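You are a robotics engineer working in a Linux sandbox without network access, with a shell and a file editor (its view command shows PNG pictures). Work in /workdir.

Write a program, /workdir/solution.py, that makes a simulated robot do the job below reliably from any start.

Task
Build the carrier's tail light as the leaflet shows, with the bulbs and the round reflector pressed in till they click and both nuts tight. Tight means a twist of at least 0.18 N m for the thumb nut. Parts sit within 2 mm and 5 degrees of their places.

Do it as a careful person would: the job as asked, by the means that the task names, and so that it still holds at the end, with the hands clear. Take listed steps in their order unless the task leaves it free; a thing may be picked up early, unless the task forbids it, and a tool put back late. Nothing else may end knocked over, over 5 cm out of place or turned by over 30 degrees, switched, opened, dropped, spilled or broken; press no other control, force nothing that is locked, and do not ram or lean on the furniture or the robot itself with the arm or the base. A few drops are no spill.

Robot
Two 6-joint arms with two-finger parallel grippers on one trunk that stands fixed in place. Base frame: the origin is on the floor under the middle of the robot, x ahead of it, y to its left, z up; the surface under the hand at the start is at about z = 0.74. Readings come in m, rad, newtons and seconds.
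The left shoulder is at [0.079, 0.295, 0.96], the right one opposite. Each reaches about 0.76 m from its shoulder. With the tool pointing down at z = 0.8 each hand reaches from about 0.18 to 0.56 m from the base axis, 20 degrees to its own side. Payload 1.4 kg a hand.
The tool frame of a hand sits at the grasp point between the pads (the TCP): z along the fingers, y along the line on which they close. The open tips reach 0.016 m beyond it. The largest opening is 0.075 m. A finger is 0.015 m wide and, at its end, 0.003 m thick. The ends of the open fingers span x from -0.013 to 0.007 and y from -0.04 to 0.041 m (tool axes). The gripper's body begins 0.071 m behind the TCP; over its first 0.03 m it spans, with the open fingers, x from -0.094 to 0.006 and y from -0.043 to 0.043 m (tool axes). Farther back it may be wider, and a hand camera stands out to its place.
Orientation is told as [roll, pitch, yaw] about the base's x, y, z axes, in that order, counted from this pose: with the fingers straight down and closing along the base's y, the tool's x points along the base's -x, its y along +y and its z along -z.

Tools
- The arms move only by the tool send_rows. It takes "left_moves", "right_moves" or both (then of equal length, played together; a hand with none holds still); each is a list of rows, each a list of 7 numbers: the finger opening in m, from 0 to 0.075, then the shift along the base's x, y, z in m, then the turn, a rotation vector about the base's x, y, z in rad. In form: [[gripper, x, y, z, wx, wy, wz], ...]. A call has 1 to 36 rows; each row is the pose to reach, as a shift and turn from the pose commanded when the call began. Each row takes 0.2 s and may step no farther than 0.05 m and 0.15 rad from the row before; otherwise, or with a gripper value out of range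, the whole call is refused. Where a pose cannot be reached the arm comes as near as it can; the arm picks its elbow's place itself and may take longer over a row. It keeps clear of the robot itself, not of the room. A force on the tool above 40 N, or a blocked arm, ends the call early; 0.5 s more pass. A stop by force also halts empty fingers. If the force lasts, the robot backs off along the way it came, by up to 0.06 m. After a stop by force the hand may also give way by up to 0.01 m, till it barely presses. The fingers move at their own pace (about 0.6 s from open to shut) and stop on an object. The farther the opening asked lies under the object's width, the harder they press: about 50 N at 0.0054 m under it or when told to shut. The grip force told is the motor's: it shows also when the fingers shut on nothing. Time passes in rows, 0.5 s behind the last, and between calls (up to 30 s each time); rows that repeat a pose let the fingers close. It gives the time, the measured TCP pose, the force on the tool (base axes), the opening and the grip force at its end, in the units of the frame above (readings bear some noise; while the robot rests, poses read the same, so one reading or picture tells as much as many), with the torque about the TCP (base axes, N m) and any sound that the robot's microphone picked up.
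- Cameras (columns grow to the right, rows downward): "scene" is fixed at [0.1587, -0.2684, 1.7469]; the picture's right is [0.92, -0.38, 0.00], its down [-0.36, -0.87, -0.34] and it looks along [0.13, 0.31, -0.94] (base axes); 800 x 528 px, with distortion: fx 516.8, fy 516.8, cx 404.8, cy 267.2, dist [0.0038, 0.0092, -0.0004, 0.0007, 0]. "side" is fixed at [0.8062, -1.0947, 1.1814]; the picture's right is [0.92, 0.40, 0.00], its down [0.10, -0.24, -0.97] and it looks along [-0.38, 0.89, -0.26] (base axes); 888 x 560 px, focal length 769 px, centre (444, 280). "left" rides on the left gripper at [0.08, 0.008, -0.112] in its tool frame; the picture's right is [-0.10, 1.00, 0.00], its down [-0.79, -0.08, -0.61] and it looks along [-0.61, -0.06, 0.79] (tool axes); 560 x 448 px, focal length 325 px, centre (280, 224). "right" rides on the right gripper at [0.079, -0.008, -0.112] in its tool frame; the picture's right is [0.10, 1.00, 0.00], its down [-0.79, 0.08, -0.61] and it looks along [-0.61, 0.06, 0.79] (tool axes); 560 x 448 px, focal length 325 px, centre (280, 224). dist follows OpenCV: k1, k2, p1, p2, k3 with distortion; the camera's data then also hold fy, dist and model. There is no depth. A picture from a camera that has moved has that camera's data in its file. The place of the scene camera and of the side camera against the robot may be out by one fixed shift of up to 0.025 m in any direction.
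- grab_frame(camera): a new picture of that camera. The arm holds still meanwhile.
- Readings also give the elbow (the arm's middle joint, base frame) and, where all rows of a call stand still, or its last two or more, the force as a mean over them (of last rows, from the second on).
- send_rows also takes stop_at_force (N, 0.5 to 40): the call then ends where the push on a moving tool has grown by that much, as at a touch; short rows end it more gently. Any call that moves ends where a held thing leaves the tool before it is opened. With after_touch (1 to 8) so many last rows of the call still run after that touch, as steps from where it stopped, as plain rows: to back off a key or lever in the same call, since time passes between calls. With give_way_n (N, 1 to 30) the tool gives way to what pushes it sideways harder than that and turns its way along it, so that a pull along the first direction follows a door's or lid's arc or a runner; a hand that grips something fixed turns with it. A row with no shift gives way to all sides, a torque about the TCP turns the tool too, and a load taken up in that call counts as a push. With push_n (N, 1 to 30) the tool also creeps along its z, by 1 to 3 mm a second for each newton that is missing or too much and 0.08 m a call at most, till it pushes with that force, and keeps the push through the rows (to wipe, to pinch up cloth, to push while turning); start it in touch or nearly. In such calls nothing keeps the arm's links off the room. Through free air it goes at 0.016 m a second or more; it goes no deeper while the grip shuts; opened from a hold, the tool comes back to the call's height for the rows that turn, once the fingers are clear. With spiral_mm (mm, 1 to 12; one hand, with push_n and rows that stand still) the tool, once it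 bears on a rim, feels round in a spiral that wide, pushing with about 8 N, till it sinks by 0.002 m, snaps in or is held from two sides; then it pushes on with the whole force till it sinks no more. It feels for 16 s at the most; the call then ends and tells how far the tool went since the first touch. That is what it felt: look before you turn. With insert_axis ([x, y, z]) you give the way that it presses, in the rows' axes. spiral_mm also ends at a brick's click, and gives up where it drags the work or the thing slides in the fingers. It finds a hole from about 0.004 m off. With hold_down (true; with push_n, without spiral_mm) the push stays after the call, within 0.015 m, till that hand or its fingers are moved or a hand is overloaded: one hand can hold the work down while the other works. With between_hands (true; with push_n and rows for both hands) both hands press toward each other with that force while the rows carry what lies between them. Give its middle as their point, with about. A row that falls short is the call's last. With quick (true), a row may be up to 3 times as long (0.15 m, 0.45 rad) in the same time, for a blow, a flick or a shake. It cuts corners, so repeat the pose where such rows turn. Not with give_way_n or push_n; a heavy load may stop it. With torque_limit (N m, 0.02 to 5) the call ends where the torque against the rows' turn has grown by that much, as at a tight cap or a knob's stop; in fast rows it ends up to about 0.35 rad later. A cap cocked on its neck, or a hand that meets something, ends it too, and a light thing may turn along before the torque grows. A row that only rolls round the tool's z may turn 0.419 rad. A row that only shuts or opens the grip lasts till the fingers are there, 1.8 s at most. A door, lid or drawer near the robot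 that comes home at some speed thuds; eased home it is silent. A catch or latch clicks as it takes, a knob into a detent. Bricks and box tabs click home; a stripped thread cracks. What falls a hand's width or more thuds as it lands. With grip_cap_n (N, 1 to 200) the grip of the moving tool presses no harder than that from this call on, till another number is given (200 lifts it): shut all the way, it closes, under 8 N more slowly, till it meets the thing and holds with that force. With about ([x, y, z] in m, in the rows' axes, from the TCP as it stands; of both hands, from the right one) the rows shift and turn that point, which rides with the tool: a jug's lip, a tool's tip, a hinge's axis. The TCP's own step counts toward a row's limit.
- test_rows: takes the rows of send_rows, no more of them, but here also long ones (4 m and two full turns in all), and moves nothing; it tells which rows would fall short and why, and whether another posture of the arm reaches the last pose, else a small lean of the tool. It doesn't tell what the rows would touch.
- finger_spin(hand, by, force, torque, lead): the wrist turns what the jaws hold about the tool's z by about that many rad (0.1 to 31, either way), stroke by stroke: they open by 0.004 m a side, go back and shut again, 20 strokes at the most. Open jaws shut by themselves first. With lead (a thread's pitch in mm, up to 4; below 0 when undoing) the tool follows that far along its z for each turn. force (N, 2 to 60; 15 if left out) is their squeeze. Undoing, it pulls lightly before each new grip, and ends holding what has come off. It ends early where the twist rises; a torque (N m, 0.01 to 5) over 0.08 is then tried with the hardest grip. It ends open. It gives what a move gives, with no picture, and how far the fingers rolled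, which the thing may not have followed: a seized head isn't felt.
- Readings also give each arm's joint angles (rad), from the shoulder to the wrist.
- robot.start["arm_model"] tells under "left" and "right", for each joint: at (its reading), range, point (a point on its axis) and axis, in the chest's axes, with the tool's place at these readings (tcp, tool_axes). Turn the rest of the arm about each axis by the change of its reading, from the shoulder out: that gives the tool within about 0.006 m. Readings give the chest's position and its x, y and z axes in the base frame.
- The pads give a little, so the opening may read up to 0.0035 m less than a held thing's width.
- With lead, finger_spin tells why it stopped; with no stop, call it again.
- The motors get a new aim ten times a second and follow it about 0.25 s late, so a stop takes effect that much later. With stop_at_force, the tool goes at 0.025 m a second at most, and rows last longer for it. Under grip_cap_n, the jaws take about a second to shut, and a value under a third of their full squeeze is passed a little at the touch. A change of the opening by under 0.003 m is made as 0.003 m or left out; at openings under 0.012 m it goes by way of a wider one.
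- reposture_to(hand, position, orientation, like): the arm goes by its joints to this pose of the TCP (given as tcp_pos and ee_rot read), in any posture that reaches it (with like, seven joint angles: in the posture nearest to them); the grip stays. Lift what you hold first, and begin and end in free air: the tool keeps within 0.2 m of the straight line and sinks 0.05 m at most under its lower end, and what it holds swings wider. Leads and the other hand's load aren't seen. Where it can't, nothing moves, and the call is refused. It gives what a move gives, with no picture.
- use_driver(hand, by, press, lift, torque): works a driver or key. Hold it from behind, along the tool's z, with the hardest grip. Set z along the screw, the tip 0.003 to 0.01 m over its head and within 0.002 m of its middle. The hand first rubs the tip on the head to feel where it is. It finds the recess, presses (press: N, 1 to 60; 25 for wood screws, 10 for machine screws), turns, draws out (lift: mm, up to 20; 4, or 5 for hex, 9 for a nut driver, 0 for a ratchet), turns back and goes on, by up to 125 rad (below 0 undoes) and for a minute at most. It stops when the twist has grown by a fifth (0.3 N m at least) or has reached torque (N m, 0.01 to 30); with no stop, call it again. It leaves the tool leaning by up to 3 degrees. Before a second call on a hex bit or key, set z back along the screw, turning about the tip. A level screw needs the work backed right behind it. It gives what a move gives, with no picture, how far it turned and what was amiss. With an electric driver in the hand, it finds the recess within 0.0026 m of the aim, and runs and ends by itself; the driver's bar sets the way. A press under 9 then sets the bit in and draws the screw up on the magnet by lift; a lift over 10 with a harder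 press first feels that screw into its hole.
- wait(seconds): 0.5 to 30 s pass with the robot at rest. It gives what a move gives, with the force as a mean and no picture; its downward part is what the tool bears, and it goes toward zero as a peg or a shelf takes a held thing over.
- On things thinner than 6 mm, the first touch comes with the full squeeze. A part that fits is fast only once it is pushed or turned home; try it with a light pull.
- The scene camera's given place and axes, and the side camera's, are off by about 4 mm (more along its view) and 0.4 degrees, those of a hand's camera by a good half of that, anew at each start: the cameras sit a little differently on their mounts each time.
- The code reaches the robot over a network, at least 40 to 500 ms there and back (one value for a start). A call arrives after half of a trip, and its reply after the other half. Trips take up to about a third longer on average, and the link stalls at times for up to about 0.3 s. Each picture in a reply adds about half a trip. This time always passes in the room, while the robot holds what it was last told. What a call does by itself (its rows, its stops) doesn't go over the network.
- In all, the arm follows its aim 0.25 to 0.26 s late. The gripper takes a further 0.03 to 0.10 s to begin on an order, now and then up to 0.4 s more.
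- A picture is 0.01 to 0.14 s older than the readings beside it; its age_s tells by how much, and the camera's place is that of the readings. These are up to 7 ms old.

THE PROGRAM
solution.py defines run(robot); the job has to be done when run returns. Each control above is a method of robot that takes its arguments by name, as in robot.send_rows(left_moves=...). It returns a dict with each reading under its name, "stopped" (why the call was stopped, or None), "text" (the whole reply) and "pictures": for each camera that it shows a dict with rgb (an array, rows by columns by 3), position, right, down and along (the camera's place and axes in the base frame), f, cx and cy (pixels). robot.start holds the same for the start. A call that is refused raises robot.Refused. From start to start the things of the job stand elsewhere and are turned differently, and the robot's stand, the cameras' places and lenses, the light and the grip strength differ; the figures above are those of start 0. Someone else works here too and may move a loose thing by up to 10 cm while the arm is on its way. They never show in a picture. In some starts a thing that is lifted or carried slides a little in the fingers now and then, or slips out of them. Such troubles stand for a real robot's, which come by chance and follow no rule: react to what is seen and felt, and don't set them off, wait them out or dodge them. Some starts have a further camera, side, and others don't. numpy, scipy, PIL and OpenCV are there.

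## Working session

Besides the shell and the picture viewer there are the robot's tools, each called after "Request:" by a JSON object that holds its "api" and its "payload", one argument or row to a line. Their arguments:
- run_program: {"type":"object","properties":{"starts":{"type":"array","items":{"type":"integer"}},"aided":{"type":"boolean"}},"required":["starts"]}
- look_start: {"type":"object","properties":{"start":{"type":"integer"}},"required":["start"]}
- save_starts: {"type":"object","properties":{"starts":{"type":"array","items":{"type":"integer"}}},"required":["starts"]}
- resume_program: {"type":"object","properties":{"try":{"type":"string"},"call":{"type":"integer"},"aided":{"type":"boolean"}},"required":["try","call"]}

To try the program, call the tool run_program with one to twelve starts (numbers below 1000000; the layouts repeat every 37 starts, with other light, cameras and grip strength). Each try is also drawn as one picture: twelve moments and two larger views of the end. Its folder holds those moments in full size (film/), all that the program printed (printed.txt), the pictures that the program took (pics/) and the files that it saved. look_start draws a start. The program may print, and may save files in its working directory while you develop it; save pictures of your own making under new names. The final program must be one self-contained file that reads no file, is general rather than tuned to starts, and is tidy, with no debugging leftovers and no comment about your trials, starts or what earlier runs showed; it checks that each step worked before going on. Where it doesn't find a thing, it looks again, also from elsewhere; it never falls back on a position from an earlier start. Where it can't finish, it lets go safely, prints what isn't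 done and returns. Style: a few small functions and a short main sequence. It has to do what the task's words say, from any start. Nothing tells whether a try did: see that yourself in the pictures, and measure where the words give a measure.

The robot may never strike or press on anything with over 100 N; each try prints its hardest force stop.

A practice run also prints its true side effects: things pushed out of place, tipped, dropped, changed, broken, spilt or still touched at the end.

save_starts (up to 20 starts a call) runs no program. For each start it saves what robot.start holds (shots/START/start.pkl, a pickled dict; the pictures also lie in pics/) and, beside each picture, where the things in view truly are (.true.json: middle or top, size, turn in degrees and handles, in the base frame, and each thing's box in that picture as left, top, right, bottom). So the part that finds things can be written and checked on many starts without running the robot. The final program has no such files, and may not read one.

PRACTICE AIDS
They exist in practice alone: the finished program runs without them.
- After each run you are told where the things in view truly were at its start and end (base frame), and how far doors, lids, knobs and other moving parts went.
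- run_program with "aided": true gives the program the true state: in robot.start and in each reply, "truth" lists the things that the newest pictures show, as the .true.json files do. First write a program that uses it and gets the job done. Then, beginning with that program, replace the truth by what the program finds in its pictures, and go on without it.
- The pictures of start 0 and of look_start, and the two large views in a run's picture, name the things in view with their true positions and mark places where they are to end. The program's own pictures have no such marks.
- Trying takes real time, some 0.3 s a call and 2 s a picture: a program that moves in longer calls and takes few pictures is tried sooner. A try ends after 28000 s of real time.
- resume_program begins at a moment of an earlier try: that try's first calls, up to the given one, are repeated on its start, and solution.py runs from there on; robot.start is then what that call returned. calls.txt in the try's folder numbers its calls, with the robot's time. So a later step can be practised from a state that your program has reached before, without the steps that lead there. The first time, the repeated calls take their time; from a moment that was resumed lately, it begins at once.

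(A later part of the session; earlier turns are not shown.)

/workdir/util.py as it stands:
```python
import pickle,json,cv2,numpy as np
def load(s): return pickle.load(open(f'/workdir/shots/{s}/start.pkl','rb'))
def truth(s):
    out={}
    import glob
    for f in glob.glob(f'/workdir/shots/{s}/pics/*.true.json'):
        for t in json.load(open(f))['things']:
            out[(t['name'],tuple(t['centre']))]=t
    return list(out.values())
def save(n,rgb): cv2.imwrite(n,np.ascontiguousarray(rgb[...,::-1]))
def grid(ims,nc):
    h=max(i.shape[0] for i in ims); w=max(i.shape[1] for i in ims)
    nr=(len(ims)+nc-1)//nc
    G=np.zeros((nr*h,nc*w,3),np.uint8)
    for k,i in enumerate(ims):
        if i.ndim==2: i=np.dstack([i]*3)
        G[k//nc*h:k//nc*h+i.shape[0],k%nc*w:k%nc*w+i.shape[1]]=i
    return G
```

View /workdir/tmp/a.png

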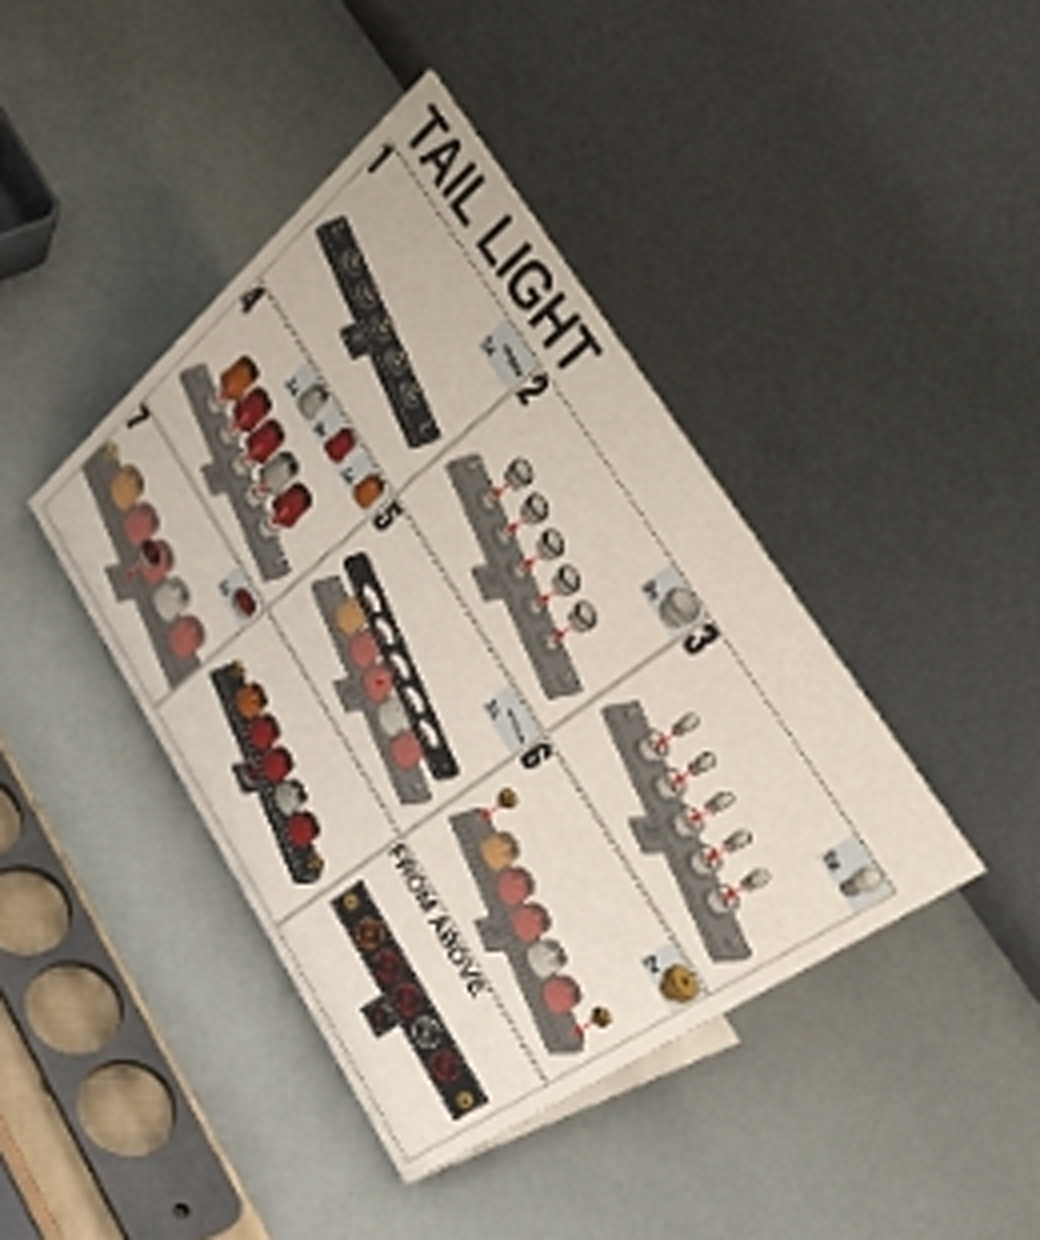

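View /workdir/tmp/b.png

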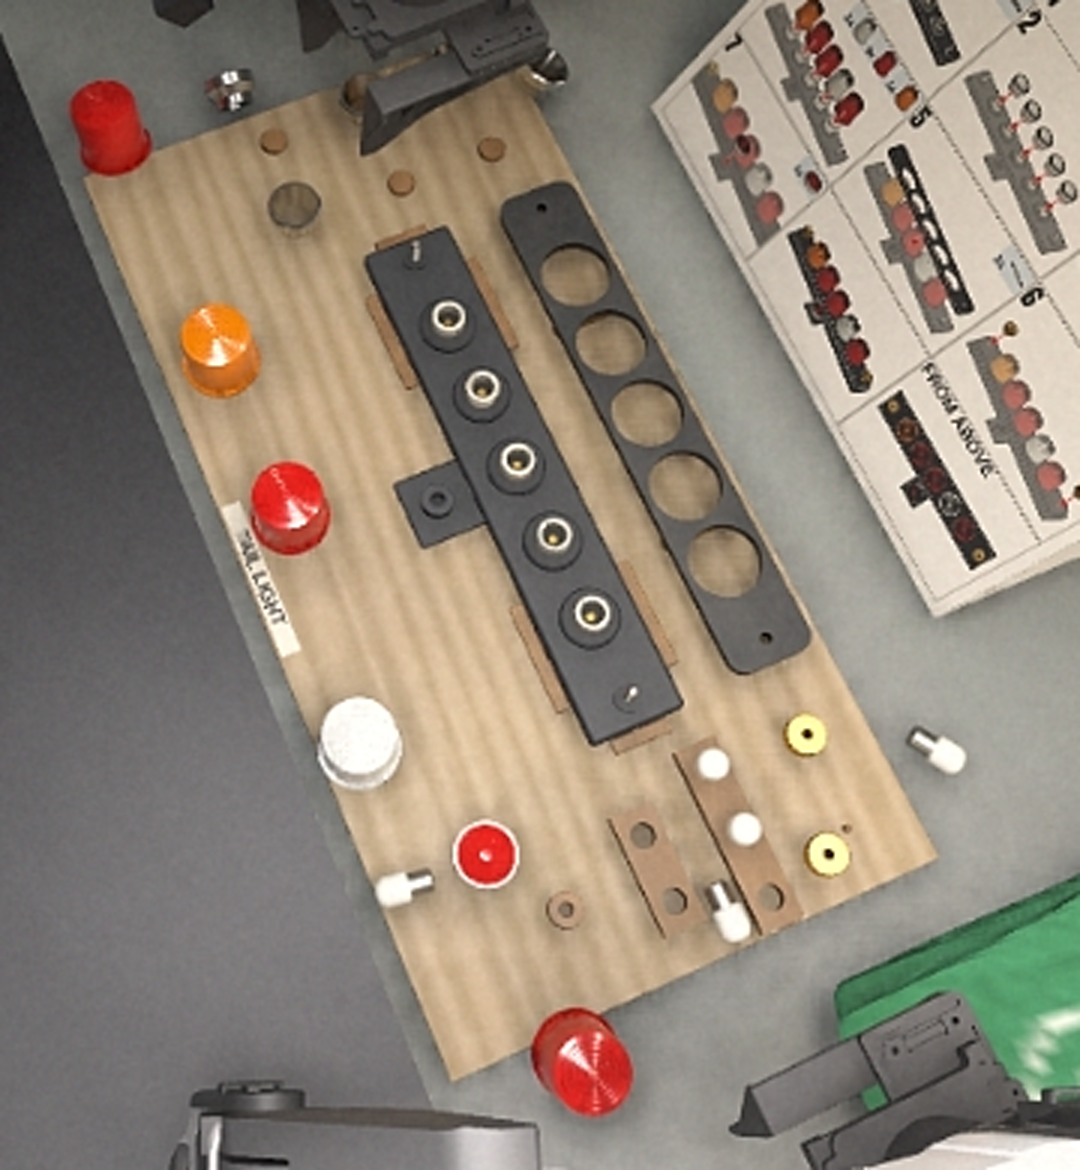

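View /workdir/tmp/c.png

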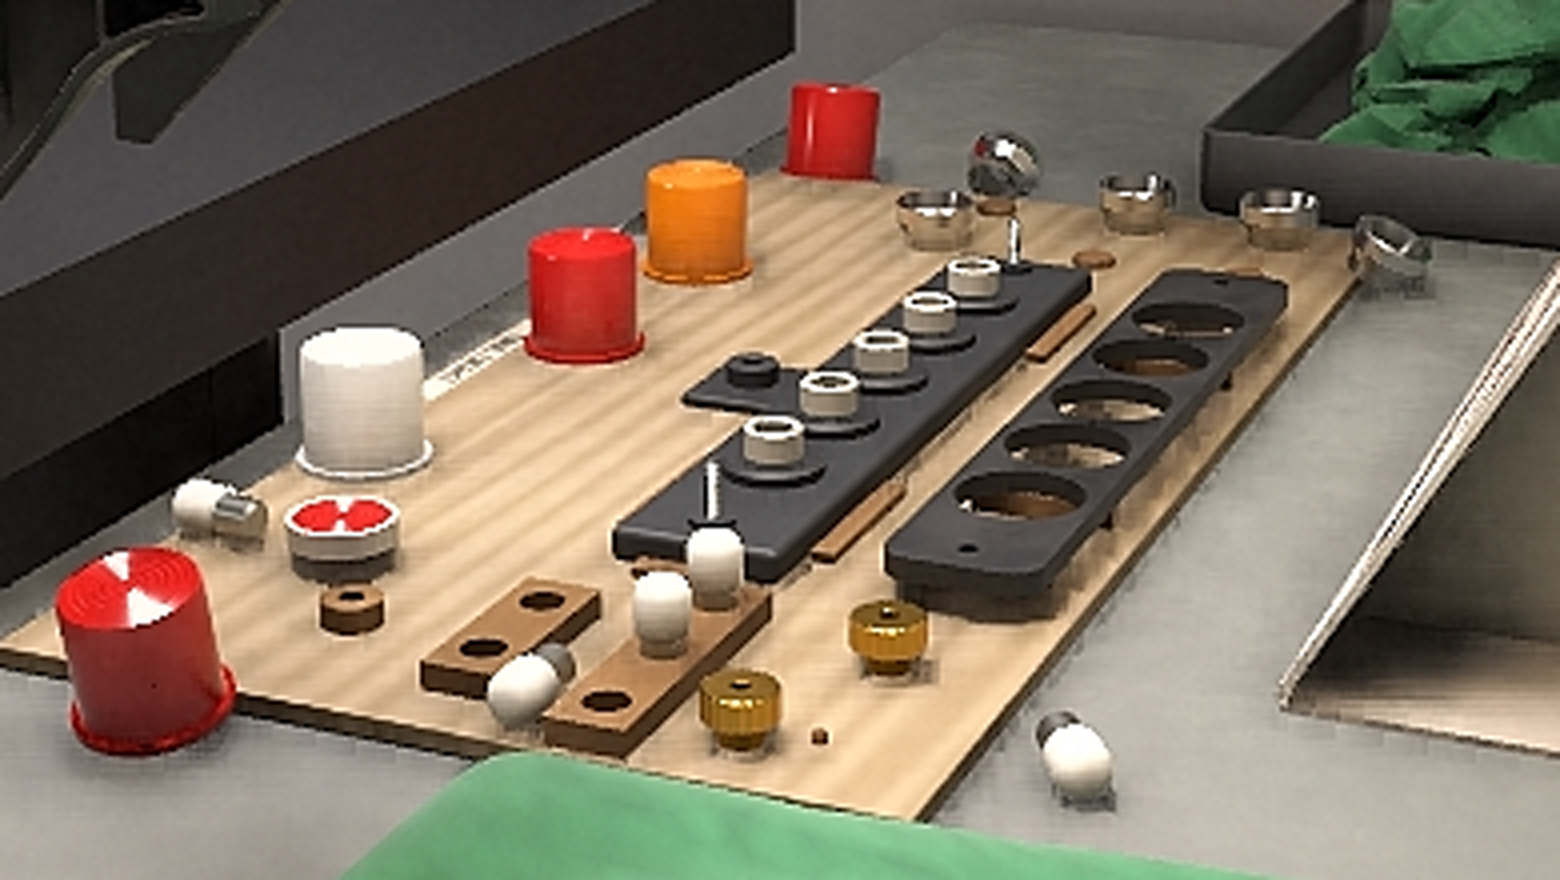

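View /workdir/tmp/d.png

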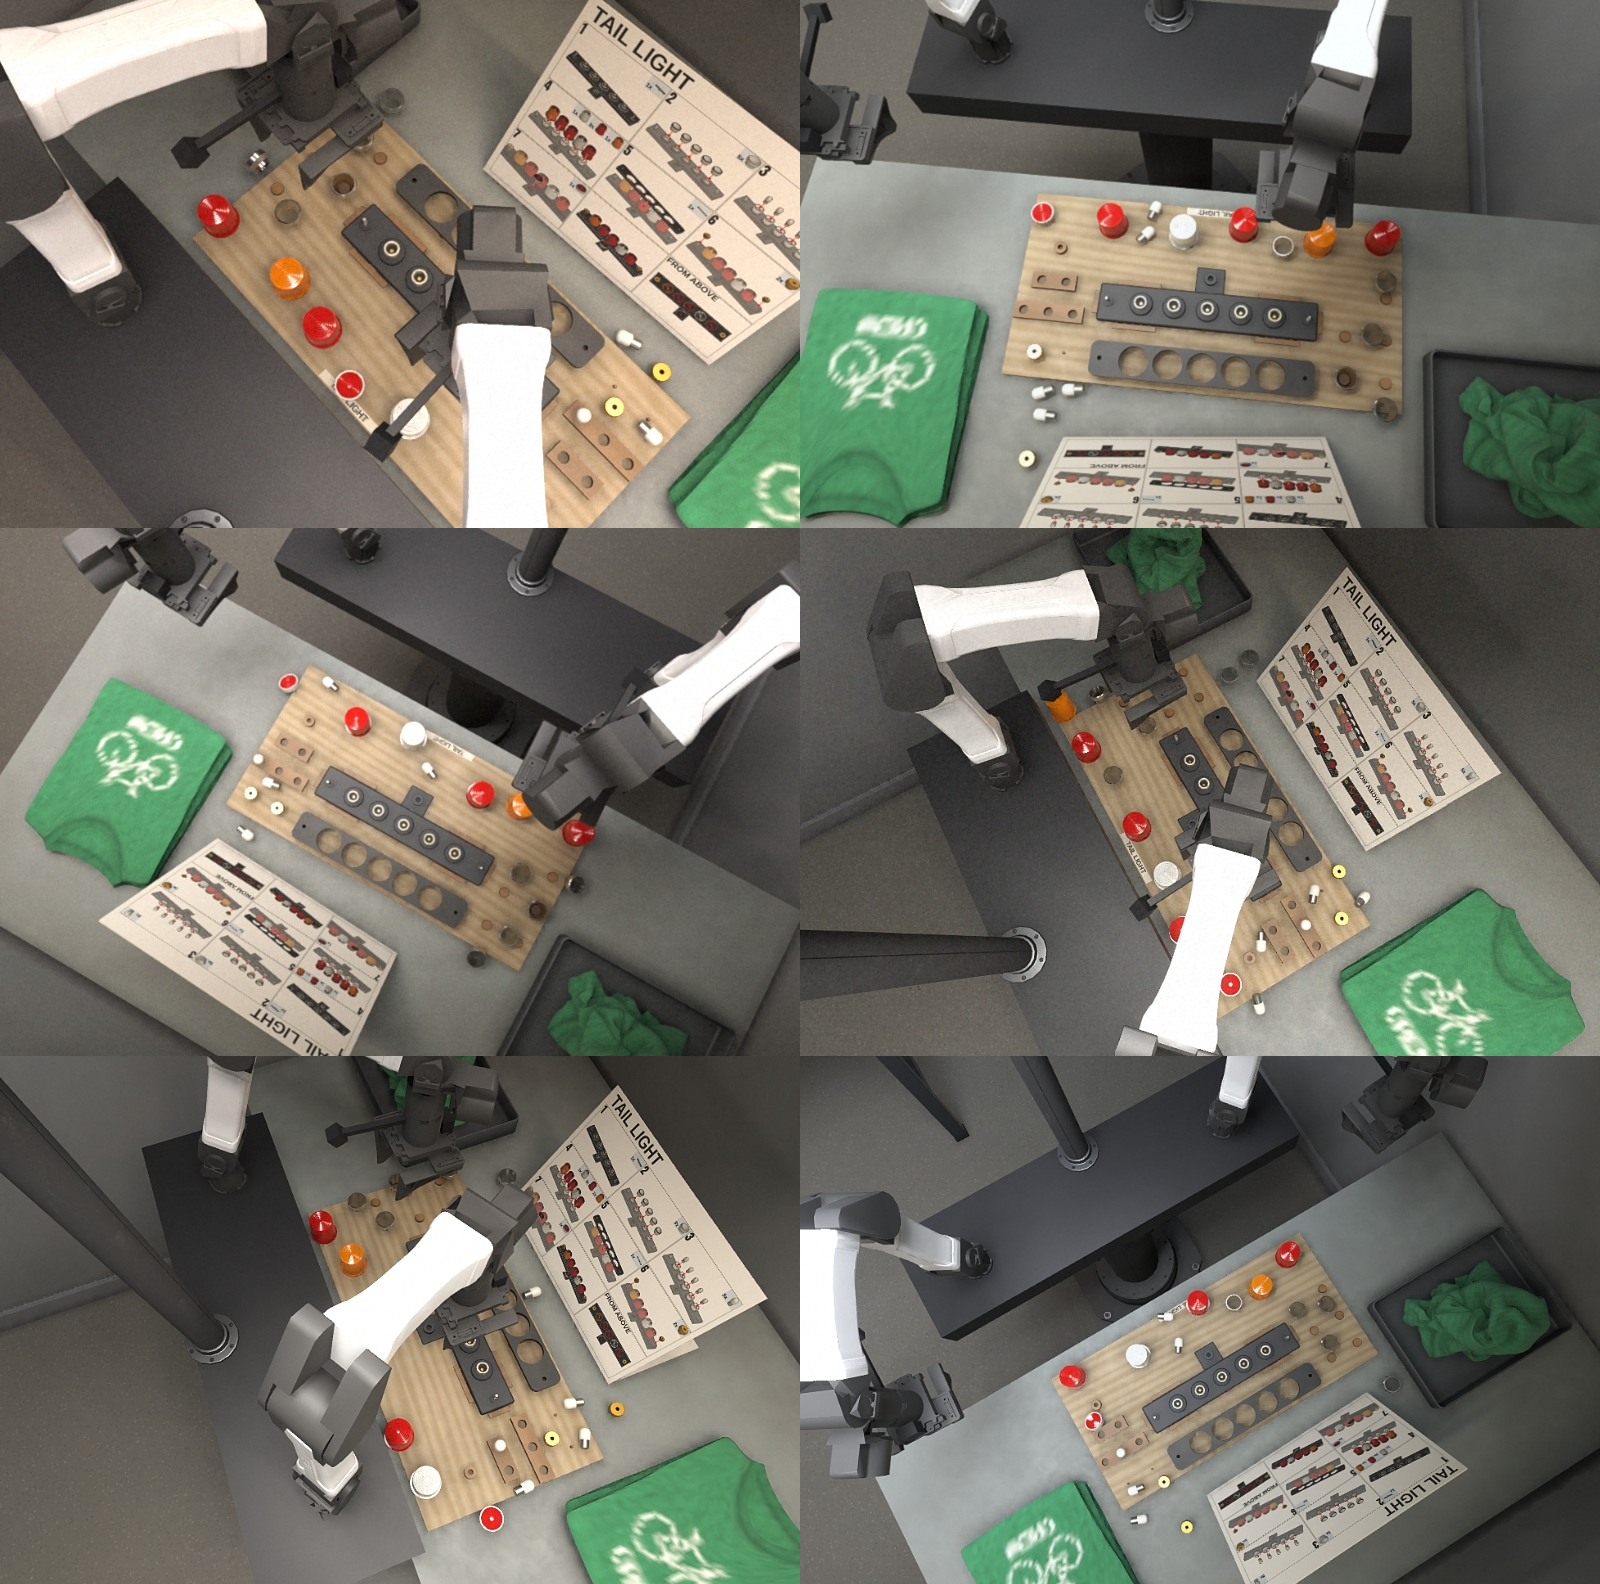

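```bash
cd /workdir; python3 -c "
from util import *
for s in range(40):
    d=load(s)
    print('--',s,list(d['pictures']),np.round(d['pictures']['scene']['position'],2),d['pictures']['scene']['f'],d['pictures']['scene']['rgb'].shape,d['pictures']['left']['f'],d['pictures']['left']['rgb'].shape,d['left_tcp_pos'],d['right_tcp_pos'],d['chest position'],d['arm_model']['left']['point'][0])
"; python3 -c "
from util import *
for s in range(0,14):
    print('--',s)
    for t in sorted(truth(s),key=lambda t:t['name']): print('  ',t['name'],t['centre'],t['yaw'],t['tilt'],t['foot_top_z'],t['size'] if s<1 or t['name'] not in ('reflector cup','push-fit bulb','red lens','orange lens','white lens') else '', [k for k in t if k not in ('name','centre','yaw','tilt','foot_top_z','size','box')])
"
```

```text
-- 0 ['scene', 'right', 'left', 'side'] [ 0.16 -0.27  1.75] 516.8 (528, 800, 3) 324.9 (448, 560, 3) [0.332, 0.2123, 0.9673] [0.2908, -0.4122, 0.9639] [0.0, 0.0001, 0.9602] [0.06, 0.3, -0.0409]
-- 1 ['scene', 'right', 'left', 'side'] [ 0.18 -0.11  1.73] 706.2 (528, 800, 3) 324.9 (448, 560, 3) [0.3159, 0.2392, 0.9898] [0.2675, -0.0563, 0.9671] [0.0, 0.0, 0.96] [0.06, 0.3, -0.0409]
-- 2 ['scene', 'right', 'left', 'side'] [0.7  0.15 1.77] 603.9 (528, 800, 3) 324.9 (448, 560, 3) [0.3165, 0.2376, 0.9677] [0.2971, -0.4003, 0.9885] [0.0002, 0.0001, 0.96] [0.06, 0.3, -0.0409]
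-- 3 ['scene', 'right', 'left', 'side'] [0.51 0.05 1.82] 538.9 (528, 800, 3) 324.9 (448, 560, 3) [0.2741, 0.1903, 1.0266] [0.2875, -0.4257, 1.0131] [0.0001, 0.0001, 0.96] [0.06, 0.3, -0.0409]
-- 4 ['scene', 'right', 'left', 'side'] [ 0.22 -0.15  1.76] 523.2 (528, 800, 3) 324.9 (448, 560, 3) [0.2964, 0.2591, 0.9673] [0.2679, -0.0522, 0.9668] [-0.0, 0.0, 0.9599] [0.06, 0.3, -0.0409]
-- 5 ['scene', 'right', 'left', 'side'] [ 0.16 -0.4   1.72] 540.7 (528, 800, 3) 324.9 (448, 560, 3) [0.318, 0.1085, 0.9685] [0.2948, -0.1505, 0.9676] [-0.0, -0.0001, 0.96] [0.06, 0.3, -0.0409]
-- 6 ['scene', 'right', 'left', 'side'] [ 0.56 -0.03  1.89] 502.9 (528, 800, 3) 324.9 (448, 560, 3) [0.2425, 0.4864, 1.009] [0.2786, -0.4381, 0.9977] [-0.0001, 0.0001, 0.96] [0.06, 0.3, -0.0409]
-- 7 ['scene', 'right', 'left', 'side'] [ 0.39 -0.04  2.15] 708.2 (528, 800, 3) 324.9 (448, 560, 3) [0.249, 0.1104, 1.0275] [0.3135, -0.112, 0.9678] [-0.0001, -0.0, 0.96] [0.06, 0.3, -0.0409]
-- 8 ['scene', 'right', 'left', 'side'] [ 0.71 -0.06  1.78] 592.1 (528, 800, 3) 324.9 (448, 560, 3) [0.2886, 0.1689, 1.0004] [0.281, -0.4315, 0.9655] [0.0, 0.0001, 0.96] [0.06, 0.3, -0.0409]
-- 9 ['scene', 'right', 'left', 'side'] [ 0.67 -0.18  1.73] 485.8 (528, 800, 3) 324.9 (448, 560, 3) [0.2994, 0.1503, 0.9679] [0.2974, -0.1495, 0.9674] [-0.0, 0.0002, 0.96] [0.06, 0.3, -0.0409]
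-- 10 ['scene', 'right', 'left', 'side'] [0.15 0.13 1.78] 568.0 (528, 800, 3) 324.9 (448, 560, 3) [0.2502, 0.108, 1.0261] [0.2735, -0.4438, 0.9663] [-0.0002, -0.0, 0.9601] [0.06, 0.3, -0.0409]
-- 11 ['scene', 'right', 'left', 'side'] [0.3  0.14 1.77] 506.8 (528, 800, 3) 324.9 (448, 560, 3) [0.3071, 0.1237, 0.9688] [0.2709, -0.4549, 1.011] [0.0, -0.0, 0.96] [0.06, 0.3, -0.0409]
-- 12 ['scene', 'right', 'left', 'side'] [ 0.43 -0.13  1.81] 556.2 (528, 800, 3) 324.9 (448, 560, 3) [0.3458, 0.3008, 0.9678] [0.2966, -0.4039, 0.9649] [0.0, 0.0001, 0.9599] [0.06, 0.3, -0.0409]
-- 13 ['scene', 'right', 'left', 'side'] [ 0.07 -0.24  2.14] 707.1 (528, 800, 3) 324.9 (448, 560, 3) [0.296, 0.2612, 0.9674] [0.2959, -0.4051, 0.9962] [0.0, 0.0, 0.96] [0.06, 0.3, -0.0409]
-- 14 ['scene', 'right', 'left', 'side'] [ 0.19 -0.21  1.8 ] 567.6 (528, 800, 3) 324.9 (448, 560, 3) [0.3058, 0.1369, 0.966] [0.3034, -0.1387, 1.0074] [-0.0, 0.0, 0.9599] [0.06, 0.3, -0.0409]
-- 15 ['scene', 'right', 'left', 'side'] [0.49 0.06 2.13] 708.2 (528, 800, 3) 324.9 (448, 560, 3) [0.2594, 0.2948, 0.9677] [0.2725, 0.0018, 0.9673] [-0.0, 0.0, 0.9599] [0.06, 0.3, -0.0409]
-- 16 ['scene', 'right', 'left', 'side'] [ 0.22 -0.35  1.74] 493.2 (528, 800, 3) 324.9 (448, 560, 3) [0.3208, 0.0975, 0.9673] [0.2497, -0.4806, 0.9664] [-0.0, -0.0, 0.9601] [0.06, 0.3, -0.0409]
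-- 17 ['scene', 'right', 'left', 'side'] [ 0.4  -0.11  1.81] 513.9 (528, 800, 3) 324.9 (448, 560, 3) [0.3002, 0.1468, 0.9675] [0.3066, -0.1307, 0.9675] [0.0001, 0.0002, 0.9602] [0.06, 0.3, -0.0409]
-- 18 ['scene', 'right', 'left', 'side'] [0.47 0.39 2.11] 708.2 (528, 800, 3) 324.9 (448, 560, 3) [0.3371, 0.2064, 0.9676] [0.3103, -0.1181, 0.9676] [0.0002, -0.0, 0.96] [0.06, 0.3, -0.0409]
-- 19 ['scene', 'right', 'left', 'side'] [ 0.17 -0.29  1.73] 511.7 (528, 800, 3) 324.9 (448, 560, 3) [0.344, 0.1892, 0.9678] [0.2719, -0.4474, 0.9649] [0.0, 0.0001, 0.96] [0.06, 0.3, -0.0409]
-- 20 ['scene', 'right', 'left', 'side'] [0.73 0.22 2.09] 708.2 (528, 800, 3) 324.9 (448, 560, 3) [0.2954, 0.2631, 0.968] [0.2695, -0.0509, 0.9674] [0.0, -0.0001, 0.9598] [0.06, 0.3, -0.0409]
-- 21 ['scene', 'right', 'left', 'side'] [0.24 0.27 1.76] 577.4 (528, 800, 3) 324.9 (448, 560, 3) [0.3454, 0.2487, 0.968] [0.3015, -0.3939, 0.9645] [0.0001, -0.0001, 0.96] [0.06, 0.3, -0.0409]
-- 22 ['scene', 'right', 'left', 'side'] [ 0.13 -0.22  1.75] 539.9 (528, 800, 3) 324.9 (448, 560, 3) [0.3257, 0.3309, 0.9676] [0.2989, -0.3933, 0.9641] [0.0001, 0.0001, 0.9599] [0.06, 0.3, -0.0409]
-- 23 ['scene', 'right', 'left', 'side'] [ 0.56 -0.15  1.74] 506.8 (528, 800, 3) 324.9 (448, 560, 3) [0.3014, 0.2532, 0.967] [0.269, -0.0423, 0.989] [-0.0, -0.0001, 0.9602] [0.06, 0.3, -0.0409]
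-- 24 ['scene', 'right', 'left', 'side'] [0.51 0.07 1.77] 558.7 (528, 800, 3) 324.9 (448, 560, 3) [0.3008, 0.1437, 0.9676] [0.3153, -0.1074, 0.9674] [0.0001, 0.0001, 0.9599] [0.06, 0.3, -0.0409]
-- 25 ['scene', 'right', 'left', 'side'] [0.73 0.   1.71] 638.7 (528, 800, 3) 324.9 (448, 560, 3) [0.3146, 0.239, 1.0224] [0.3157, -0.1004, 0.9669] [-0.0, -0.0001, 0.9601] [0.06, 0.3, -0.0409]
-- 26 ['scene', 'right', 'left', 'side'] [ 0.17 -0.09  1.88] 659.0 (528, 800, 3) 324.9 (448, 560, 3) [0.2966, 0.2606, 0.968] [0.2921, -0.4153, 1.0036] [0.0, -0.0001, 0.9599] [0.06, 0.3, -0.0409]
-- 27 ['scene', 'right', 'left', 'side'] [ 0.03 -0.02  1.46] 365.3 (528, 800, 3) 324.9 (448, 560, 3) [0.3301, 0.2179, 0.9676] [0.3097, -0.117, 0.9945] [-0.0001, -0.0001, 0.9598] [0.06, 0.3, -0.0409]
-- 28 ['scene', 'right', 'left', 'side'] [ 0.16 -0.05  1.77] 688.7 (528, 800, 3) 324.9 (448, 560, 3) [0.3074, 0.2484, 0.967] [0.3006, -0.3948, 0.9658] [0.0001, 0.0, 0.9601] [0.06, 0.3, -0.0409]
-- 29 ['scene', 'right', 'left', 'side'] [0.79 0.   2.13] 708.2 (528, 800, 3) 324.9 (448, 560, 3) [0.2981, 0.1509, 0.9677] [0.2836, -0.4318, 0.9665] [-0.0001, 0.0, 0.96] [0.06, 0.3, -0.0409]
-- 30 ['scene', 'right', 'left', 'side'] [ 0.13 -0.07  1.8 ] 551.2 (528, 800, 3) 324.9 (448, 560, 3) [0.2512, 0.4765, 0.9951] [0.2723, -0.4481, 0.9923] [-0.0001, -0.0, 0.9599] [0.06, 0.3, -0.0409]
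-- 31 ['scene', 'right', 'left', 'side'] [0.71 0.15 1.73] 582.4 (528, 800, 3) 324.9 (448, 560, 3) [0.3034, 0.139, 0.9951] [0.255, -0.0956, 1.0233] [-0.0001, -0.0001, 0.9599] [0.06, 0.3, -0.0409]
-- 32 ['scene', 'right', 'left', 'side'] [ 0.63 -0.13  1.71] 580.1 (528, 800, 3) 324.9 (448, 560, 3) [0.2873, 0.1708, 1.0077] [0.2682, -0.0534, 0.9928] [0.0001, -0.0, 0.9602] [0.06, 0.3, -0.0409]
-- 33 ['scene', 'right', 'left', 'side'] [ 0.24 -0.16  1.81] 526.6 (528, 800, 3) 324.9 (448, 560, 3) [0.2571, 0.4734, 0.9992] [0.3089, -0.1259, 0.968] [-0.0, 0.0001, 0.9599] [0.06, 0.3, -0.0409]
-- 34 ['scene', 'right', 'left', 'side'] [0.25 0.1  1.79] 601.4 (528, 800, 3) 324.9 (448, 560, 3) [0.3221, 0.0921, 0.967] [0.2909, -0.1631, 1.0026] [0.0001, -0.0001, 0.96] [0.06, 0.3, -0.0409]
-- 35 ['scene', 'right', 'left', 'side'] [0.56 0.19 2.14] 708.2 (528, 800, 3) 324.9 (448, 560, 3) [0.2757, 0.2828, 0.991] [0.2721, -0.0042, 0.9668] [-0.0, 0.0001, 0.9601] [0.06, 0.3, -0.0409]
-- 36 ['scene', 'right', 'left', 'side'] [ 0.18 -0.13  1.8 ] 510.0 (528, 800, 3) 324.9 (448, 560, 3) [0.2834, 0.1747, 1.0147] [0.2903, -0.4191, 0.9654] [-0.0001, 0.0, 0.9601] [0.06, 0.3, -0.0409]
-- 37 ['scene', 'right', 'left', 'side'] [0.36 0.3  2.1 ] 708.2 (528, 800, 3) 324.9 (448, 560, 3) [0.329, 0.217, 0.9673] [0.268, -0.0553, 0.9673] [-0.0001, 0.0001, 0.9598] [0.06, 0.3, -0.0409]
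-- 38 ['scene', 'right', 'left', 'side'] [ 0.16 -0.24  1.69] 541.7 (528, 800, 3) 324.9 (448, 560, 3) [0.3137, 0.2398, 0.9673] [0.2661, -0.0632, 0.9913] [0.0001, -0.0001, 0.9599] [0.06, 0.3, -0.0409]
-- 39 ['scene', 'right', 'left', 'side'] [ 0.22 -0.13  1.79] 405.4 (528, 800, 3) 324.9 (448, 560, 3) [0.3039, 0.3002, 1.0013] [0.299, -0.4023, 0.996] [0.0001, 0.0001, 0.9598] [0.06, 0.3, -0.0409]
-- 0
   lens bezel [0.47, 0.02, 0.763] -90.0 0 [0.759, 0.768] [0.366, 0.058, 0.009] []
   orange lens [0.221, 0.174, 0.773] 143.0 0 [0.749, 0.797] [0.053, 0.05, 0.048] []
   push-fit bulb [0.4, -0.206, 0.767] -90.0 0 [0.749, 0.785] [0.019, 0.019, 0.036] []
   push-fit bulb [0.4, -0.248, 0.767] -90.0 0 [0.749, 0.785] [0.019, 0.019, 0.036] []
   push-fit bulb [0.541, -0.251, 0.749] 123.0 90 [0.74, 0.759] [0.019, 0.019, 0.036] []
   push-fit bulb [0.198, -0.198, 0.758] -6.0 90 [0.749, 0.768] [0.019, 0.019, 0.036] []
   push-fit bulb [0.372, -0.287, 0.758] 87.0 90 [0.749, 0.768] [0.019, 0.019, 0.036] []
   red lens [0.223, 0.051, 0.773] 91.0 0 [0.749, 0.797] [0.053, 0.05, 0.048] []
   red lens [0.254, -0.33, 0.769] -54.0 13 [0.738, 0.8] [0.053, 0.05, 0.048] []
   red lens [0.211, 0.37, 0.769] 144.0 13 [0.737, 0.8] [0.053, 0.05, 0.048] []
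   reflector cup [0.463, 0.322, 0.76] -90.0 0 [0.749, 0.771] [0.038, 0.036, 0.022] []
   reflector cup [0.52, 0.297, 0.756] 88.0 26 [0.738, 0.774] [0.038, 0.036, 0.022] []
   reflector cup [0.391, 0.322, 0.76] -90.0 0 [0.749, 0.771] [0.038, 0.036, 0.022] []
   reflector cup [0.31, 0.257, 0.76] 57.0 0 [0.749, 0.771] [0.038, 0.036, 0.022] []
   reflector cup [0.305, 0.37, 0.757] -161.0 69 [0.729, 0.785] [0.038, 0.036, 0.022] []
   white lens [0.206, -0.108, 0.773] 121.0 0 [0.749, 0.797] [0.053, 0.05, 0.048] []
-- 1
   lens bezel [0.47, 0.02, 0.763] -90.0 0 [0.759, 0.768] [0.366, 0.058, 0.009] []
   orange lens [0.242, 0.2, 0.773] -36.0 0 [0.749, 0.797]  []
   push-fit bulb [0.4, -0.206, 0.767] -90.0 0 [0.749, 0.785]  []
   push-fit bulb [0.451, -0.283, 0.758] 91.0 90 [0.749, 0.768]  []
   push-fit bulb [0.527, -0.183, 0.749] -72.0 90 [0.74, 0.759]  []
   push-fit bulb [0.263, -0.217, 0.758] -13.0 90 [0.749, 0.768]  []
   push-fit bulb [0.274, -0.308, 0.758] 170.0 90 [0.749, 0.768]  []
   red lens [0.229, 0.118, 0.773] -90.0 0 [0.749, 0.797]  []
   red lens [0.215, -0.274, 0.773] 76.0 0 [0.749, 0.797]  []
   red lens [0.228, 0.34, 0.773] 124.0 0 [0.749, 0.797]  []
   reflector cup [0.46, 0.292, 0.76] -147.0 0 [0.749, 0.771]  []
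   reflector cup [0.539, 0.31, 0.751] -136.0 0 [0.74, 0.762]  []
   reflector cup [0.325, 0.37, 0.757] 17.0 74 [0.729, 0.785]  []
   reflector cup [0.391, 0.254, 0.76] -90.0 0 [0.749, 0.771]  []
   reflector cup [0.305, 0.277, 0.76] 38.0 0 [0.749, 0.771]  []
   white lens [0.233, -0.053, 0.773] 77.0 0 [0.749, 0.797]  []
-- 2
   lens bezel [0.57, 0.12, 0.763] -90.0 0 [0.759, 0.768] [0.366, 0.058, 0.009] []
   orange lens [0.329, 0.302, 0.773] -90.0 0 [0.749, 0.797]  []
   push-fit bulb [0.623, -0.086, 0.749] 98.0 90 [0.74, 0.759]  []
   push-fit bulb [0.632, -0.134, 0.749] 114.0 90 [0.74, 0.759]  []
   push-fit bulb [0.668, -0.125, 0.749] 89.0 90 [0.74, 0.759]  []
   push-fit bulb [0.346, -0.002, 0.758] -41.0 90 [0.749, 0.768]  []
   push-fit bulb [0.299, 0.008, 0.758] -18.0 90 [0.749, 0.768]  []
   red lens [0.314, 0.169, 0.773] 83.0 0 [0.749, 0.797]  []
   red lens [0.329, -0.062, 0.773] -90.0 0 [0.749, 0.797]  []
   red lens [0.315, 0.41, 0.773] -47.0 0 [0.749, 0.797]  []
   reflector cup [0.606, 0.417, 0.76] 32.0 1 [0.749, 0.771]  []
   reflector cup [0.563, 0.354, 0.76] -90.0 0 [0.749, 0.771]  []
   reflector cup [0.347, 0.239, 0.76] -97.0 0 [0.749, 0.771]  []
   reflector cup [0.487, 0.395, 0.76] 61.0 0 [0.749, 0.771]  []
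   reflector cup [0.394, 0.417, 0.76] 172.0 0 [0.749, 0.771]  []
   white lens [0.338, 0.065, 0.773] 71.0 0 [0.749, 0.797]  []
-- 3
   lens bezel [0.57, 0.02, 0.763] -90.0 0 [0.759, 0.768] [0.366, 0.058, 0.009] []
   orange lens [0.329, 0.202, 0.773] -90.0 0 [0.749, 0.797]  []
   push-fit bulb [0.639, -0.245, 0.749] -9.0 90 [0.736, 0.763]  []
   push-fit bulb [0.529, -0.248, 0.758] 78.0 90 [0.749, 0.768]  []
   push-fit bulb [0.5, -0.29, 0.767] -90.0 0 [0.749, 0.785]  []
   push-fit bulb [0.354, 0.012, 0.758] 50.0 90 [0.749, 0.768]  []
   push-fit bulb [0.298, -0.247, 0.758] 60.0 90 [0.749, 0.768]  []
   red lens [0.348, 0.122, 0.773] -111.0 0 [0.749, 0.797]  []
   red lens [0.339, -0.16, 0.773] 83.0 0 [0.749, 0.797]  []
   red lens [0.321, 0.322, 0.773] 163.0 0 [0.749, 0.797]  []
   reflector cup [0.559, 0.297, 0.76] -59.0 0 [0.749, 0.771]  []
   reflector cup [0.623, 0.263, 0.756] 90.0 22 [0.739, 0.773]  []
   reflector cup [0.491, 0.322, 0.76] -90.0 0 [0.749, 0.771]  []
   reflector cup [0.444, 0.26, 0.76] -2.0 0 [0.749, 0.771]  []
   reflector cup [0.411, 0.363, 0.756] -42.0 22 [0.736, 0.776]  []
   white lens [0.311, -0.049, 0.773] -122.0 0 [0.749, 0.797]  []
-- 4
   lens bezel [0.47, 0.07, 0.763] -90.0 0 [0.759, 0.768] [0.366, 0.058, 0.009] []
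   orange lens [0.201, 0.423, 0.769] 121.0 12 [0.738, 0.799]  []
   push-fit bulb [0.447, -0.159, 0.758] -44.0 90 [0.747, 0.77]  []
   push-fit bulb [0.4, -0.198, 0.767] -90.0 0 [0.749, 0.785]  []
   push-fit bulb [0.521, -0.213, 0.753] -25.0 110 [0.736, 0.77]  []
   push-fit bulb [0.316, -0.184, 0.758] -32.0 90 [0.748, 0.769]  []
   push-fit bulb [0.257, -0.273, 0.752] -63.0 108 [0.736, 0.769]  []
   red lens [0.219, 0.118, 0.773] -15.0 0 [0.749, 0.797]  []
   red lens [0.202, -0.096, 0.773] -54.0 0 [0.749, 0.797]  []
   red lens [0.207, 0.313, 0.773] 56.0 0 [0.749, 0.797]  []
   reflector cup [0.542, 0.313, 0.751] -96.0 0 [0.74, 0.762]  []
   reflector cup [0.601, 0.327, 0.751] 22.0 0 [0.74, 0.762]  []
   reflector cup [0.336, 0.294, 0.76] 18.0 0 [0.749, 0.771]  []
   reflector cup [0.227, 0.234, 0.76] -55.0 0 [0.749, 0.771]  []
   reflector cup [0.281, 0.411, 0.756] -99.0 25 [0.737, 0.775]  []
   white lens [0.225, 0.006, 0.773] -4.0 0 [0.749, 0.797]  []
-- 5
   lens bezel [0.47, -0.08, 0.763] -90.0 0 [0.759, 0.768] [0.366, 0.058, 0.009] []
   orange lens [0.229, 0.102, 0.773] -90.0 0 [0.749, 0.797]  []
   push-fit bulb [0.531, -0.082, 0.749] 180.0 90 [0.74, 0.759]  []
   push-fit bulb [0.501, -0.305, 0.758] 76.0 90 [0.747, 0.77]  []
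   push-fit bulb [0.491, -0.368, 0.758] -30.0 90 [0.747, 0.77]  []
   push-fit bulb [0.345, -0.327, 0.767] -90.0 0 [0.749, 0.785]  []
   push-fit bulb [0.356, -0.404, 0.759] 95.0 90 [0.747, 0.77]  []
   red lens [0.238, -0.056, 0.773] 23.0 0 [0.749, 0.797]  []
   red lens [0.192, -0.246, 0.773] 169.0 1 [0.749, 0.797]  []
   red lens [0.197, 0.193, 0.773] -76.0 0 [0.749, 0.797]  []
   reflector cup [0.487, 0.23, 0.76] -161.0 0 [0.749, 0.771]  []
   reflector cup [0.598, 0.176, 0.751] -113.0 0 [0.74, 0.762]  []
   reflector cup [0.32, 0.165, 0.76] 80.0 0 [0.749, 0.771]  []
   reflector cup [0.375, 0.242, 0.76] 157.0 1 [0.749, 0.771]  []
   reflector cup [0.282, 0.228, 0.76] -161.0 0 [0.749, 0.771]  []
   white lens [0.206, -0.336, 0.773] 94.0 0 [0.749, 0.797]  []
-- 6
   lens bezel [0.62, 0.02, 0.763] -90.0 0 [0.759, 0.768] [0.366, 0.058, 0.009] []
   orange lens [0.396, 0.199, 0.773] 164.0 0 [0.749, 0.797]  []
   push-fit bulb [0.692, -0.288, 0.749] -110.0 90 [0.74, 0.759]  []
   push-fit bulb [0.55, -0.248, 0.767] -90.0 0 [0.749, 0.785]  []
   push-fit bulb [0.634, -0.261, 0.758] 37.0 90 [0.749, 0.768]  []
   push-fit bulb [0.342, -0.017, 0.758] -91.0 90 [0.749, 0.768]  []
   push-fit bulb [0.414, -0.026, 0.758] 2.0 90 [0.749, 0.768]  []
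   red lens [0.354, 0.06, 0.773] -69.0 0 [0.749, 0.797]  []
   red lens [0.355, -0.259, 0.773] -25.0 0 [0.749, 0.797]  []
   red lens [0.364, 0.292, 0.773] -180.0 0 [0.749, 0.797]  []
   reflector cup [0.582, 0.264, 0.76] 112.0 0 [0.749, 0.771]  []
   reflector cup [0.729, 0.334, 0.751] 12.0 0 [0.74, 0.762]  []
   reflector cup [0.483, 0.242, 0.76] 171.0 0 [0.749, 0.771]  []
   reflector cup [0.395, 0.129, 0.76] -83.0 0 [0.749, 0.771]  []
   reflector cup [0.505, 0.305, 0.76] 3.0 0 [0.749, 0.771]  []
   white lens [0.388, -0.114, 0.773] -97.0 0 [0.749, 0.797]  []
-- 7
   lens bezel [0.47, 0.02, 0.763] -90.0 0 [0.759, 0.768] [0.366, 0.058, 0.009] []
   orange lens [0.206, 0.229, 0.773] 124.0 0 [0.749, 0.797]  []
   push-fit bulb [0.4, -0.206, 0.767] -90.0 0 [0.749, 0.785]  []
   push-fit bulb [0.502, -0.201, 0.758] -98.0 90 [0.749, 0.768]  []
   push-fit bulb [0.435, -0.287, 0.758] 177.0 90 [0.749, 0.768]  []
   push-fit bulb [0.345, -0.227, 0.767] -90.0 0 [0.749, 0.785]  []
   push-fit bulb [0.287, -0.323, 0.749] -83.0 90 [0.738, 0.761]  []
   red lens [0.21, 0.114, 0.773] 95.0 0 [0.749, 0.797]  []
   red lens [0.217, -0.267, 0.773] -15.0 0 [0.749, 0.797]  []
   red lens [0.197, 0.325, 0.773] -28.0 0 [0.749, 0.797]  []
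   reflector cup [0.463, 0.322, 0.76] -90.0 0 [0.749, 0.771]  []
   reflector cup [0.609, 0.295, 0.751] -126.0 0 [0.74, 0.762]  []
   reflector cup [0.347, 0.265, 0.76] -49.0 0 [0.749, 0.771]  []
   reflector cup [0.282, 0.286, 0.76] 179.0 0 [0.749, 0.771]  []
   reflector cup [0.208, 0.024, 0.76] 103.0 0 [0.749, 0.771]  []
   white lens [0.24, -0.061, 0.773] -121.0 0 [0.749, 0.797]  []
-- 8
   lens bezel [0.57, 0.02, 0.763] -90.0 0 [0.759, 0.768] [0.366, 0.058, 0.009] []
   orange lens [0.307, 0.218, 0.773] 54.0 0 [0.749, 0.797]  []
   push-fit bulb [0.5, -0.206, 0.767] -90.0 0 [0.749, 0.785]  []
   push-fit bulb [0.605, -0.191, 0.758] -89.0 90 [0.749, 0.768]  []
   push-fit bulb [0.5, -0.29, 0.767] -90.0 0 [0.749, 0.785]  []
   push-fit bulb [0.432, -0.302, 0.758] -15.0 90 [0.749, 0.768]  []
   push-fit bulb [0.322, -0.303, 0.758] 13.0 90 [0.749, 0.768]  []
   red lens [0.295, 0.121, 0.773] 167.0 1 [0.749, 0.797]  []
   red lens [0.329, -0.162, 0.773] -90.0 0 [0.749, 0.797]  []
   red lens [0.318, 0.345, 0.773] 101.0 1 [0.749, 0.797]  []
   reflector cup [0.705, 0.283, 0.751] 90.0 0 [0.74, 0.762]  []
   reflector cup [0.555, 0.294, 0.76] 61.0 0 [0.749, 0.771]  []
   reflector cup [0.445, 0.264, 0.76] -153.0 0 [0.749, 0.771]  []
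   reflector cup [0.348, -0.005, 0.76] 64.0 0 [0.749, 0.771]  []
   reflector cup [0.413, 0.359, 0.757] 3.0 28 [0.738, 0.775]  []
   white lens [0.329, -0.078, 0.773] -90.0 0 [0.749, 0.797]  []
-- 9
   lens bezel [0.52, -0.08, 0.763] -90.0 0 [0.759, 0.768] [0.366, 0.058, 0.009] []
   orange lens [0.279, 0.102, 0.773] -90.0 0 [0.749, 0.797]  []
   push-fit bulb [0.494, -0.381, 0.758] -99.0 90 [0.749, 0.768]  []
   push-fit bulb [0.577, -0.318, 0.749] -124.0 90 [0.736, 0.763]  []
   push-fit bulb [0.45, -0.39, 0.767] -90.0 0 [0.749, 0.785]  []
   push-fit bulb [0.203, -0.247, 0.749] -170.0 90 [0.738, 0.761]  []
   push-fit bulb [0.348, -0.362, 0.758] -123.0 90 [0.749, 0.768]  []
   red lens [0.276, -0.062, 0.773] -138.0 0 [0.749, 0.797]  []
   red lens [0.279, -0.262, 0.773] -90.0 0 [0.749, 0.797]  []
   red lens [0.275, 0.237, 0.773] 96.0 0 [0.749, 0.797]  []
   reflector cup [0.625, 0.222, 0.751] -44.0 0 [0.74, 0.762]  []
   reflector cup [0.458, 0.24, 0.76] -100.0 0 [0.749, 0.771]  []
   reflector cup [0.389, 0.264, 0.755] 72.0 21 [0.737, 0.774]  []
   reflector cup [0.441, 0.154, 0.76] -90.0 0 [0.749, 0.771]  []
   reflector cup [0.367, 0.176, 0.76] 139.0 0 [0.749, 0.771]  []
   white lens [0.258, 0.025, 0.773] 165.0 0 [0.749, 0.797]  []
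-- 10
   lens bezel [0.47, -0.03, 0.763] -90.0 0 [0.759, 0.768] [0.366, 0.058, 0.009] []
   orange lens [0.229, 0.152, 0.773] -90.0 0 [0.749, 0.797]  []
   push-fit bulb [0.525, -0.077, 0.752] -27.0 106 [0.736, 0.768]  []
   push-fit bulb [0.564, -0.35, 0.75] 174.0 90 [0.738, 0.761]  []
   push-fit bulb [0.532, -0.284, 0.749] -132.0 90 [0.74, 0.759]  []
   push-fit bulb [0.305, -0.266, 0.758] 75.0 90 [0.747, 0.77]  []
   push-fit bulb [0.246, -0.265, 0.758] 101.0 90 [0.747, 0.77]  []
   red lens [0.229, 0.068, 0.773] -90.0 0 [0.749, 0.797]  []
   red lens [0.229, -0.212, 0.773] -90.0 0 [0.749, 0.797]  []
   red lens [0.205, 0.265, 0.773] -159.0 0 [0.749, 0.797]  []
   reflector cup [0.452, 0.235, 0.76] 110.0 0 [0.749, 0.771]  []
   reflector cup [0.573, 0.267, 0.751] 6.0 0 [0.74, 0.762]  []
   reflector cup [0.391, 0.272, 0.76] -90.0 0 [0.749, 0.771]  []
   reflector cup [0.253, -0.018, 0.76] 97.0 0 [0.749, 0.771]  []
   reflector cup [0.283, 0.31, 0.756] -5.0 26 [0.737, 0.775]  []
   white lens [0.209, -0.111, 0.773] 138.0 0 [0.749, 0.797]  []
-- 11
   lens bezel [0.57, -0.03, 0.763] -90.0 0 [0.759, 0.768] [0.366, 0.058, 0.009] []
   orange lens [0.399, 0.201, 0.773] 73.0 0 [0.749, 0.797]  []
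   push-fit bulb [0.658, -0.321, 0.749] -6.0 90 [0.74, 0.759]  []
   push-fit bulb [0.606, -0.319, 0.758] -174.0 90 [0.749, 0.768]  []
   push-fit bulb [0.5, -0.34, 0.767] -90.0 0 [0.749, 0.785]  []
   push-fit bulb [0.47, -0.304, 0.758] 63.0 90 [0.749, 0.768]  []
   push-fit bulb [0.329, -0.284, 0.758] 122.0 90 [0.749, 0.768]  []
   red lens [0.297, 0.014, 0.773] 170.0 0 [0.749, 0.797]  []
   red lens [0.335, -0.371, 0.77] -179.0 18 [0.74, 0.801]  []
   red lens [0.319, 0.284, 0.773] 22.0 0 [0.749, 0.797]  []
   reflector cup [0.58, 0.233, 0.76] 157.0 0 [0.749, 0.771]  []
   reflector cup [0.664, 0.262, 0.751] -179.0 0 [0.74, 0.762]  []
   reflector cup [0.491, 0.272, 0.76] -90.0 0 [0.749, 0.771]  []
   reflector cup [0.332, -0.058, 0.76] 113.0 0 [0.749, 0.771]  []
   reflector cup [0.392, 0.291, 0.76] 53.0 1 [0.749, 0.771]  []
   white lens [0.323, -0.18, 0.773] 137.0 0 [0.749, 0.797]  []
-- 12
   lens bezel [0.52, 0.07, 0.763] -90.0 0 [0.759, 0.768] [0.366, 0.058, 0.009] []
   orange lens [0.255, 0.2, 0.773] 72.0 0 [0.749, 0.797]  []
   push-fit bulb [0.49, -0.171, 0.758] 42.0 90 [0.747, 0.77]  []
   push-fit bulb [0.557, -0.139, 0.758] -8.0 90 [0.747, 0.77]  []
   push-fit bulb [0.45, -0.24, 0.767] -90.0 0 [0.749, 0.785]  []
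   push-fit bulb [0.239, -0.125, 0.758] -97.0 90 [0.747, 0.77]  []
   push-fit bulb [0.302, -0.102, 0.758] -1.0 90 [0.747, 0.77]  []
   red lens [0.282, 0.105, 0.773] -80.0 0 [0.749, 0.797]  []
   red lens [0.253, -0.248, 0.773] -52.0 0 [0.749, 0.797]  []
   red lens [0.251, 0.359, 0.773] 124.0 0 [0.749, 0.797]  []
   reflector cup [0.539, 0.372, 0.76] 165.0 0 [0.749, 0.771]  []
   reflector cup [0.641, 0.347, 0.751] -79.0 0 [0.74, 0.762]  []
   reflector cup [0.441, 0.372, 0.76] -90.0 0 [0.749, 0.771]  []
   reflector cup [0.441, 0.304, 0.76] -90.0 0 [0.749, 0.771]  []
   reflector cup [0.374, 0.309, 0.76] 164.0 0 [0.749, 0.771]  []
   white lens [0.246, 0.009, 0.773] -106.0 0 [0.749, 0.797]  []
-- 13
   lens bezel [0.57, 0.07, 0.763] -90.0 0 [0.759, 0.768] [0.366, 0.058, 0.009] []
   orange lens [0.305, 0.265, 0.773] 0.0 0 [0.749, 0.797]  []
   push-fit bulb [0.659, -0.197, 0.749] -142.0 90 [0.74, 0.759]  []
   push-fit bulb [0.546, -0.135, 0.759] 85.0 90 [0.748, 0.769]  []
   push-fit bulb [0.565, -0.179, 0.759] 92.0 90 [0.747, 0.77]  []
   push-fit bulb [0.377, -0.155, 0.759] 88.0 90 [0.748, 0.769]  []
   push-fit bulb [0.298, -0.044, 0.759] -45.0 90 [0.746, 0.771]  []
   red lens [0.302, -0.11, 0.773] 19.0 0 [0.749, 0.797]  []
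   red lens [0.311, -0.242, 0.773] 161.0 0 [0.749, 0.797]  []
   red lens [0.329, 0.336, 0.773] -90.0 0 [0.749, 0.797]  []
   reflector cup [0.707, 0.385, 0.751] 141.0 0 [0.74, 0.762]  []
   reflector cup [0.585, 0.316, 0.76] 0.0 0 [0.749, 0.771]  []
   reflector cup [0.393, 0.305, 0.76] -152.0 0 [0.749, 0.771]  []
   reflector cup [0.355, 0.134, 0.76] -47.0 0 [0.749, 0.771]  []
   reflector cup [0.329, 0.418, 0.757] 1.0 74 [0.729, 0.785]  []
   white lens [0.33, 0.053, 0.773] -34.0 0 [0.749, 0.797]  []
```

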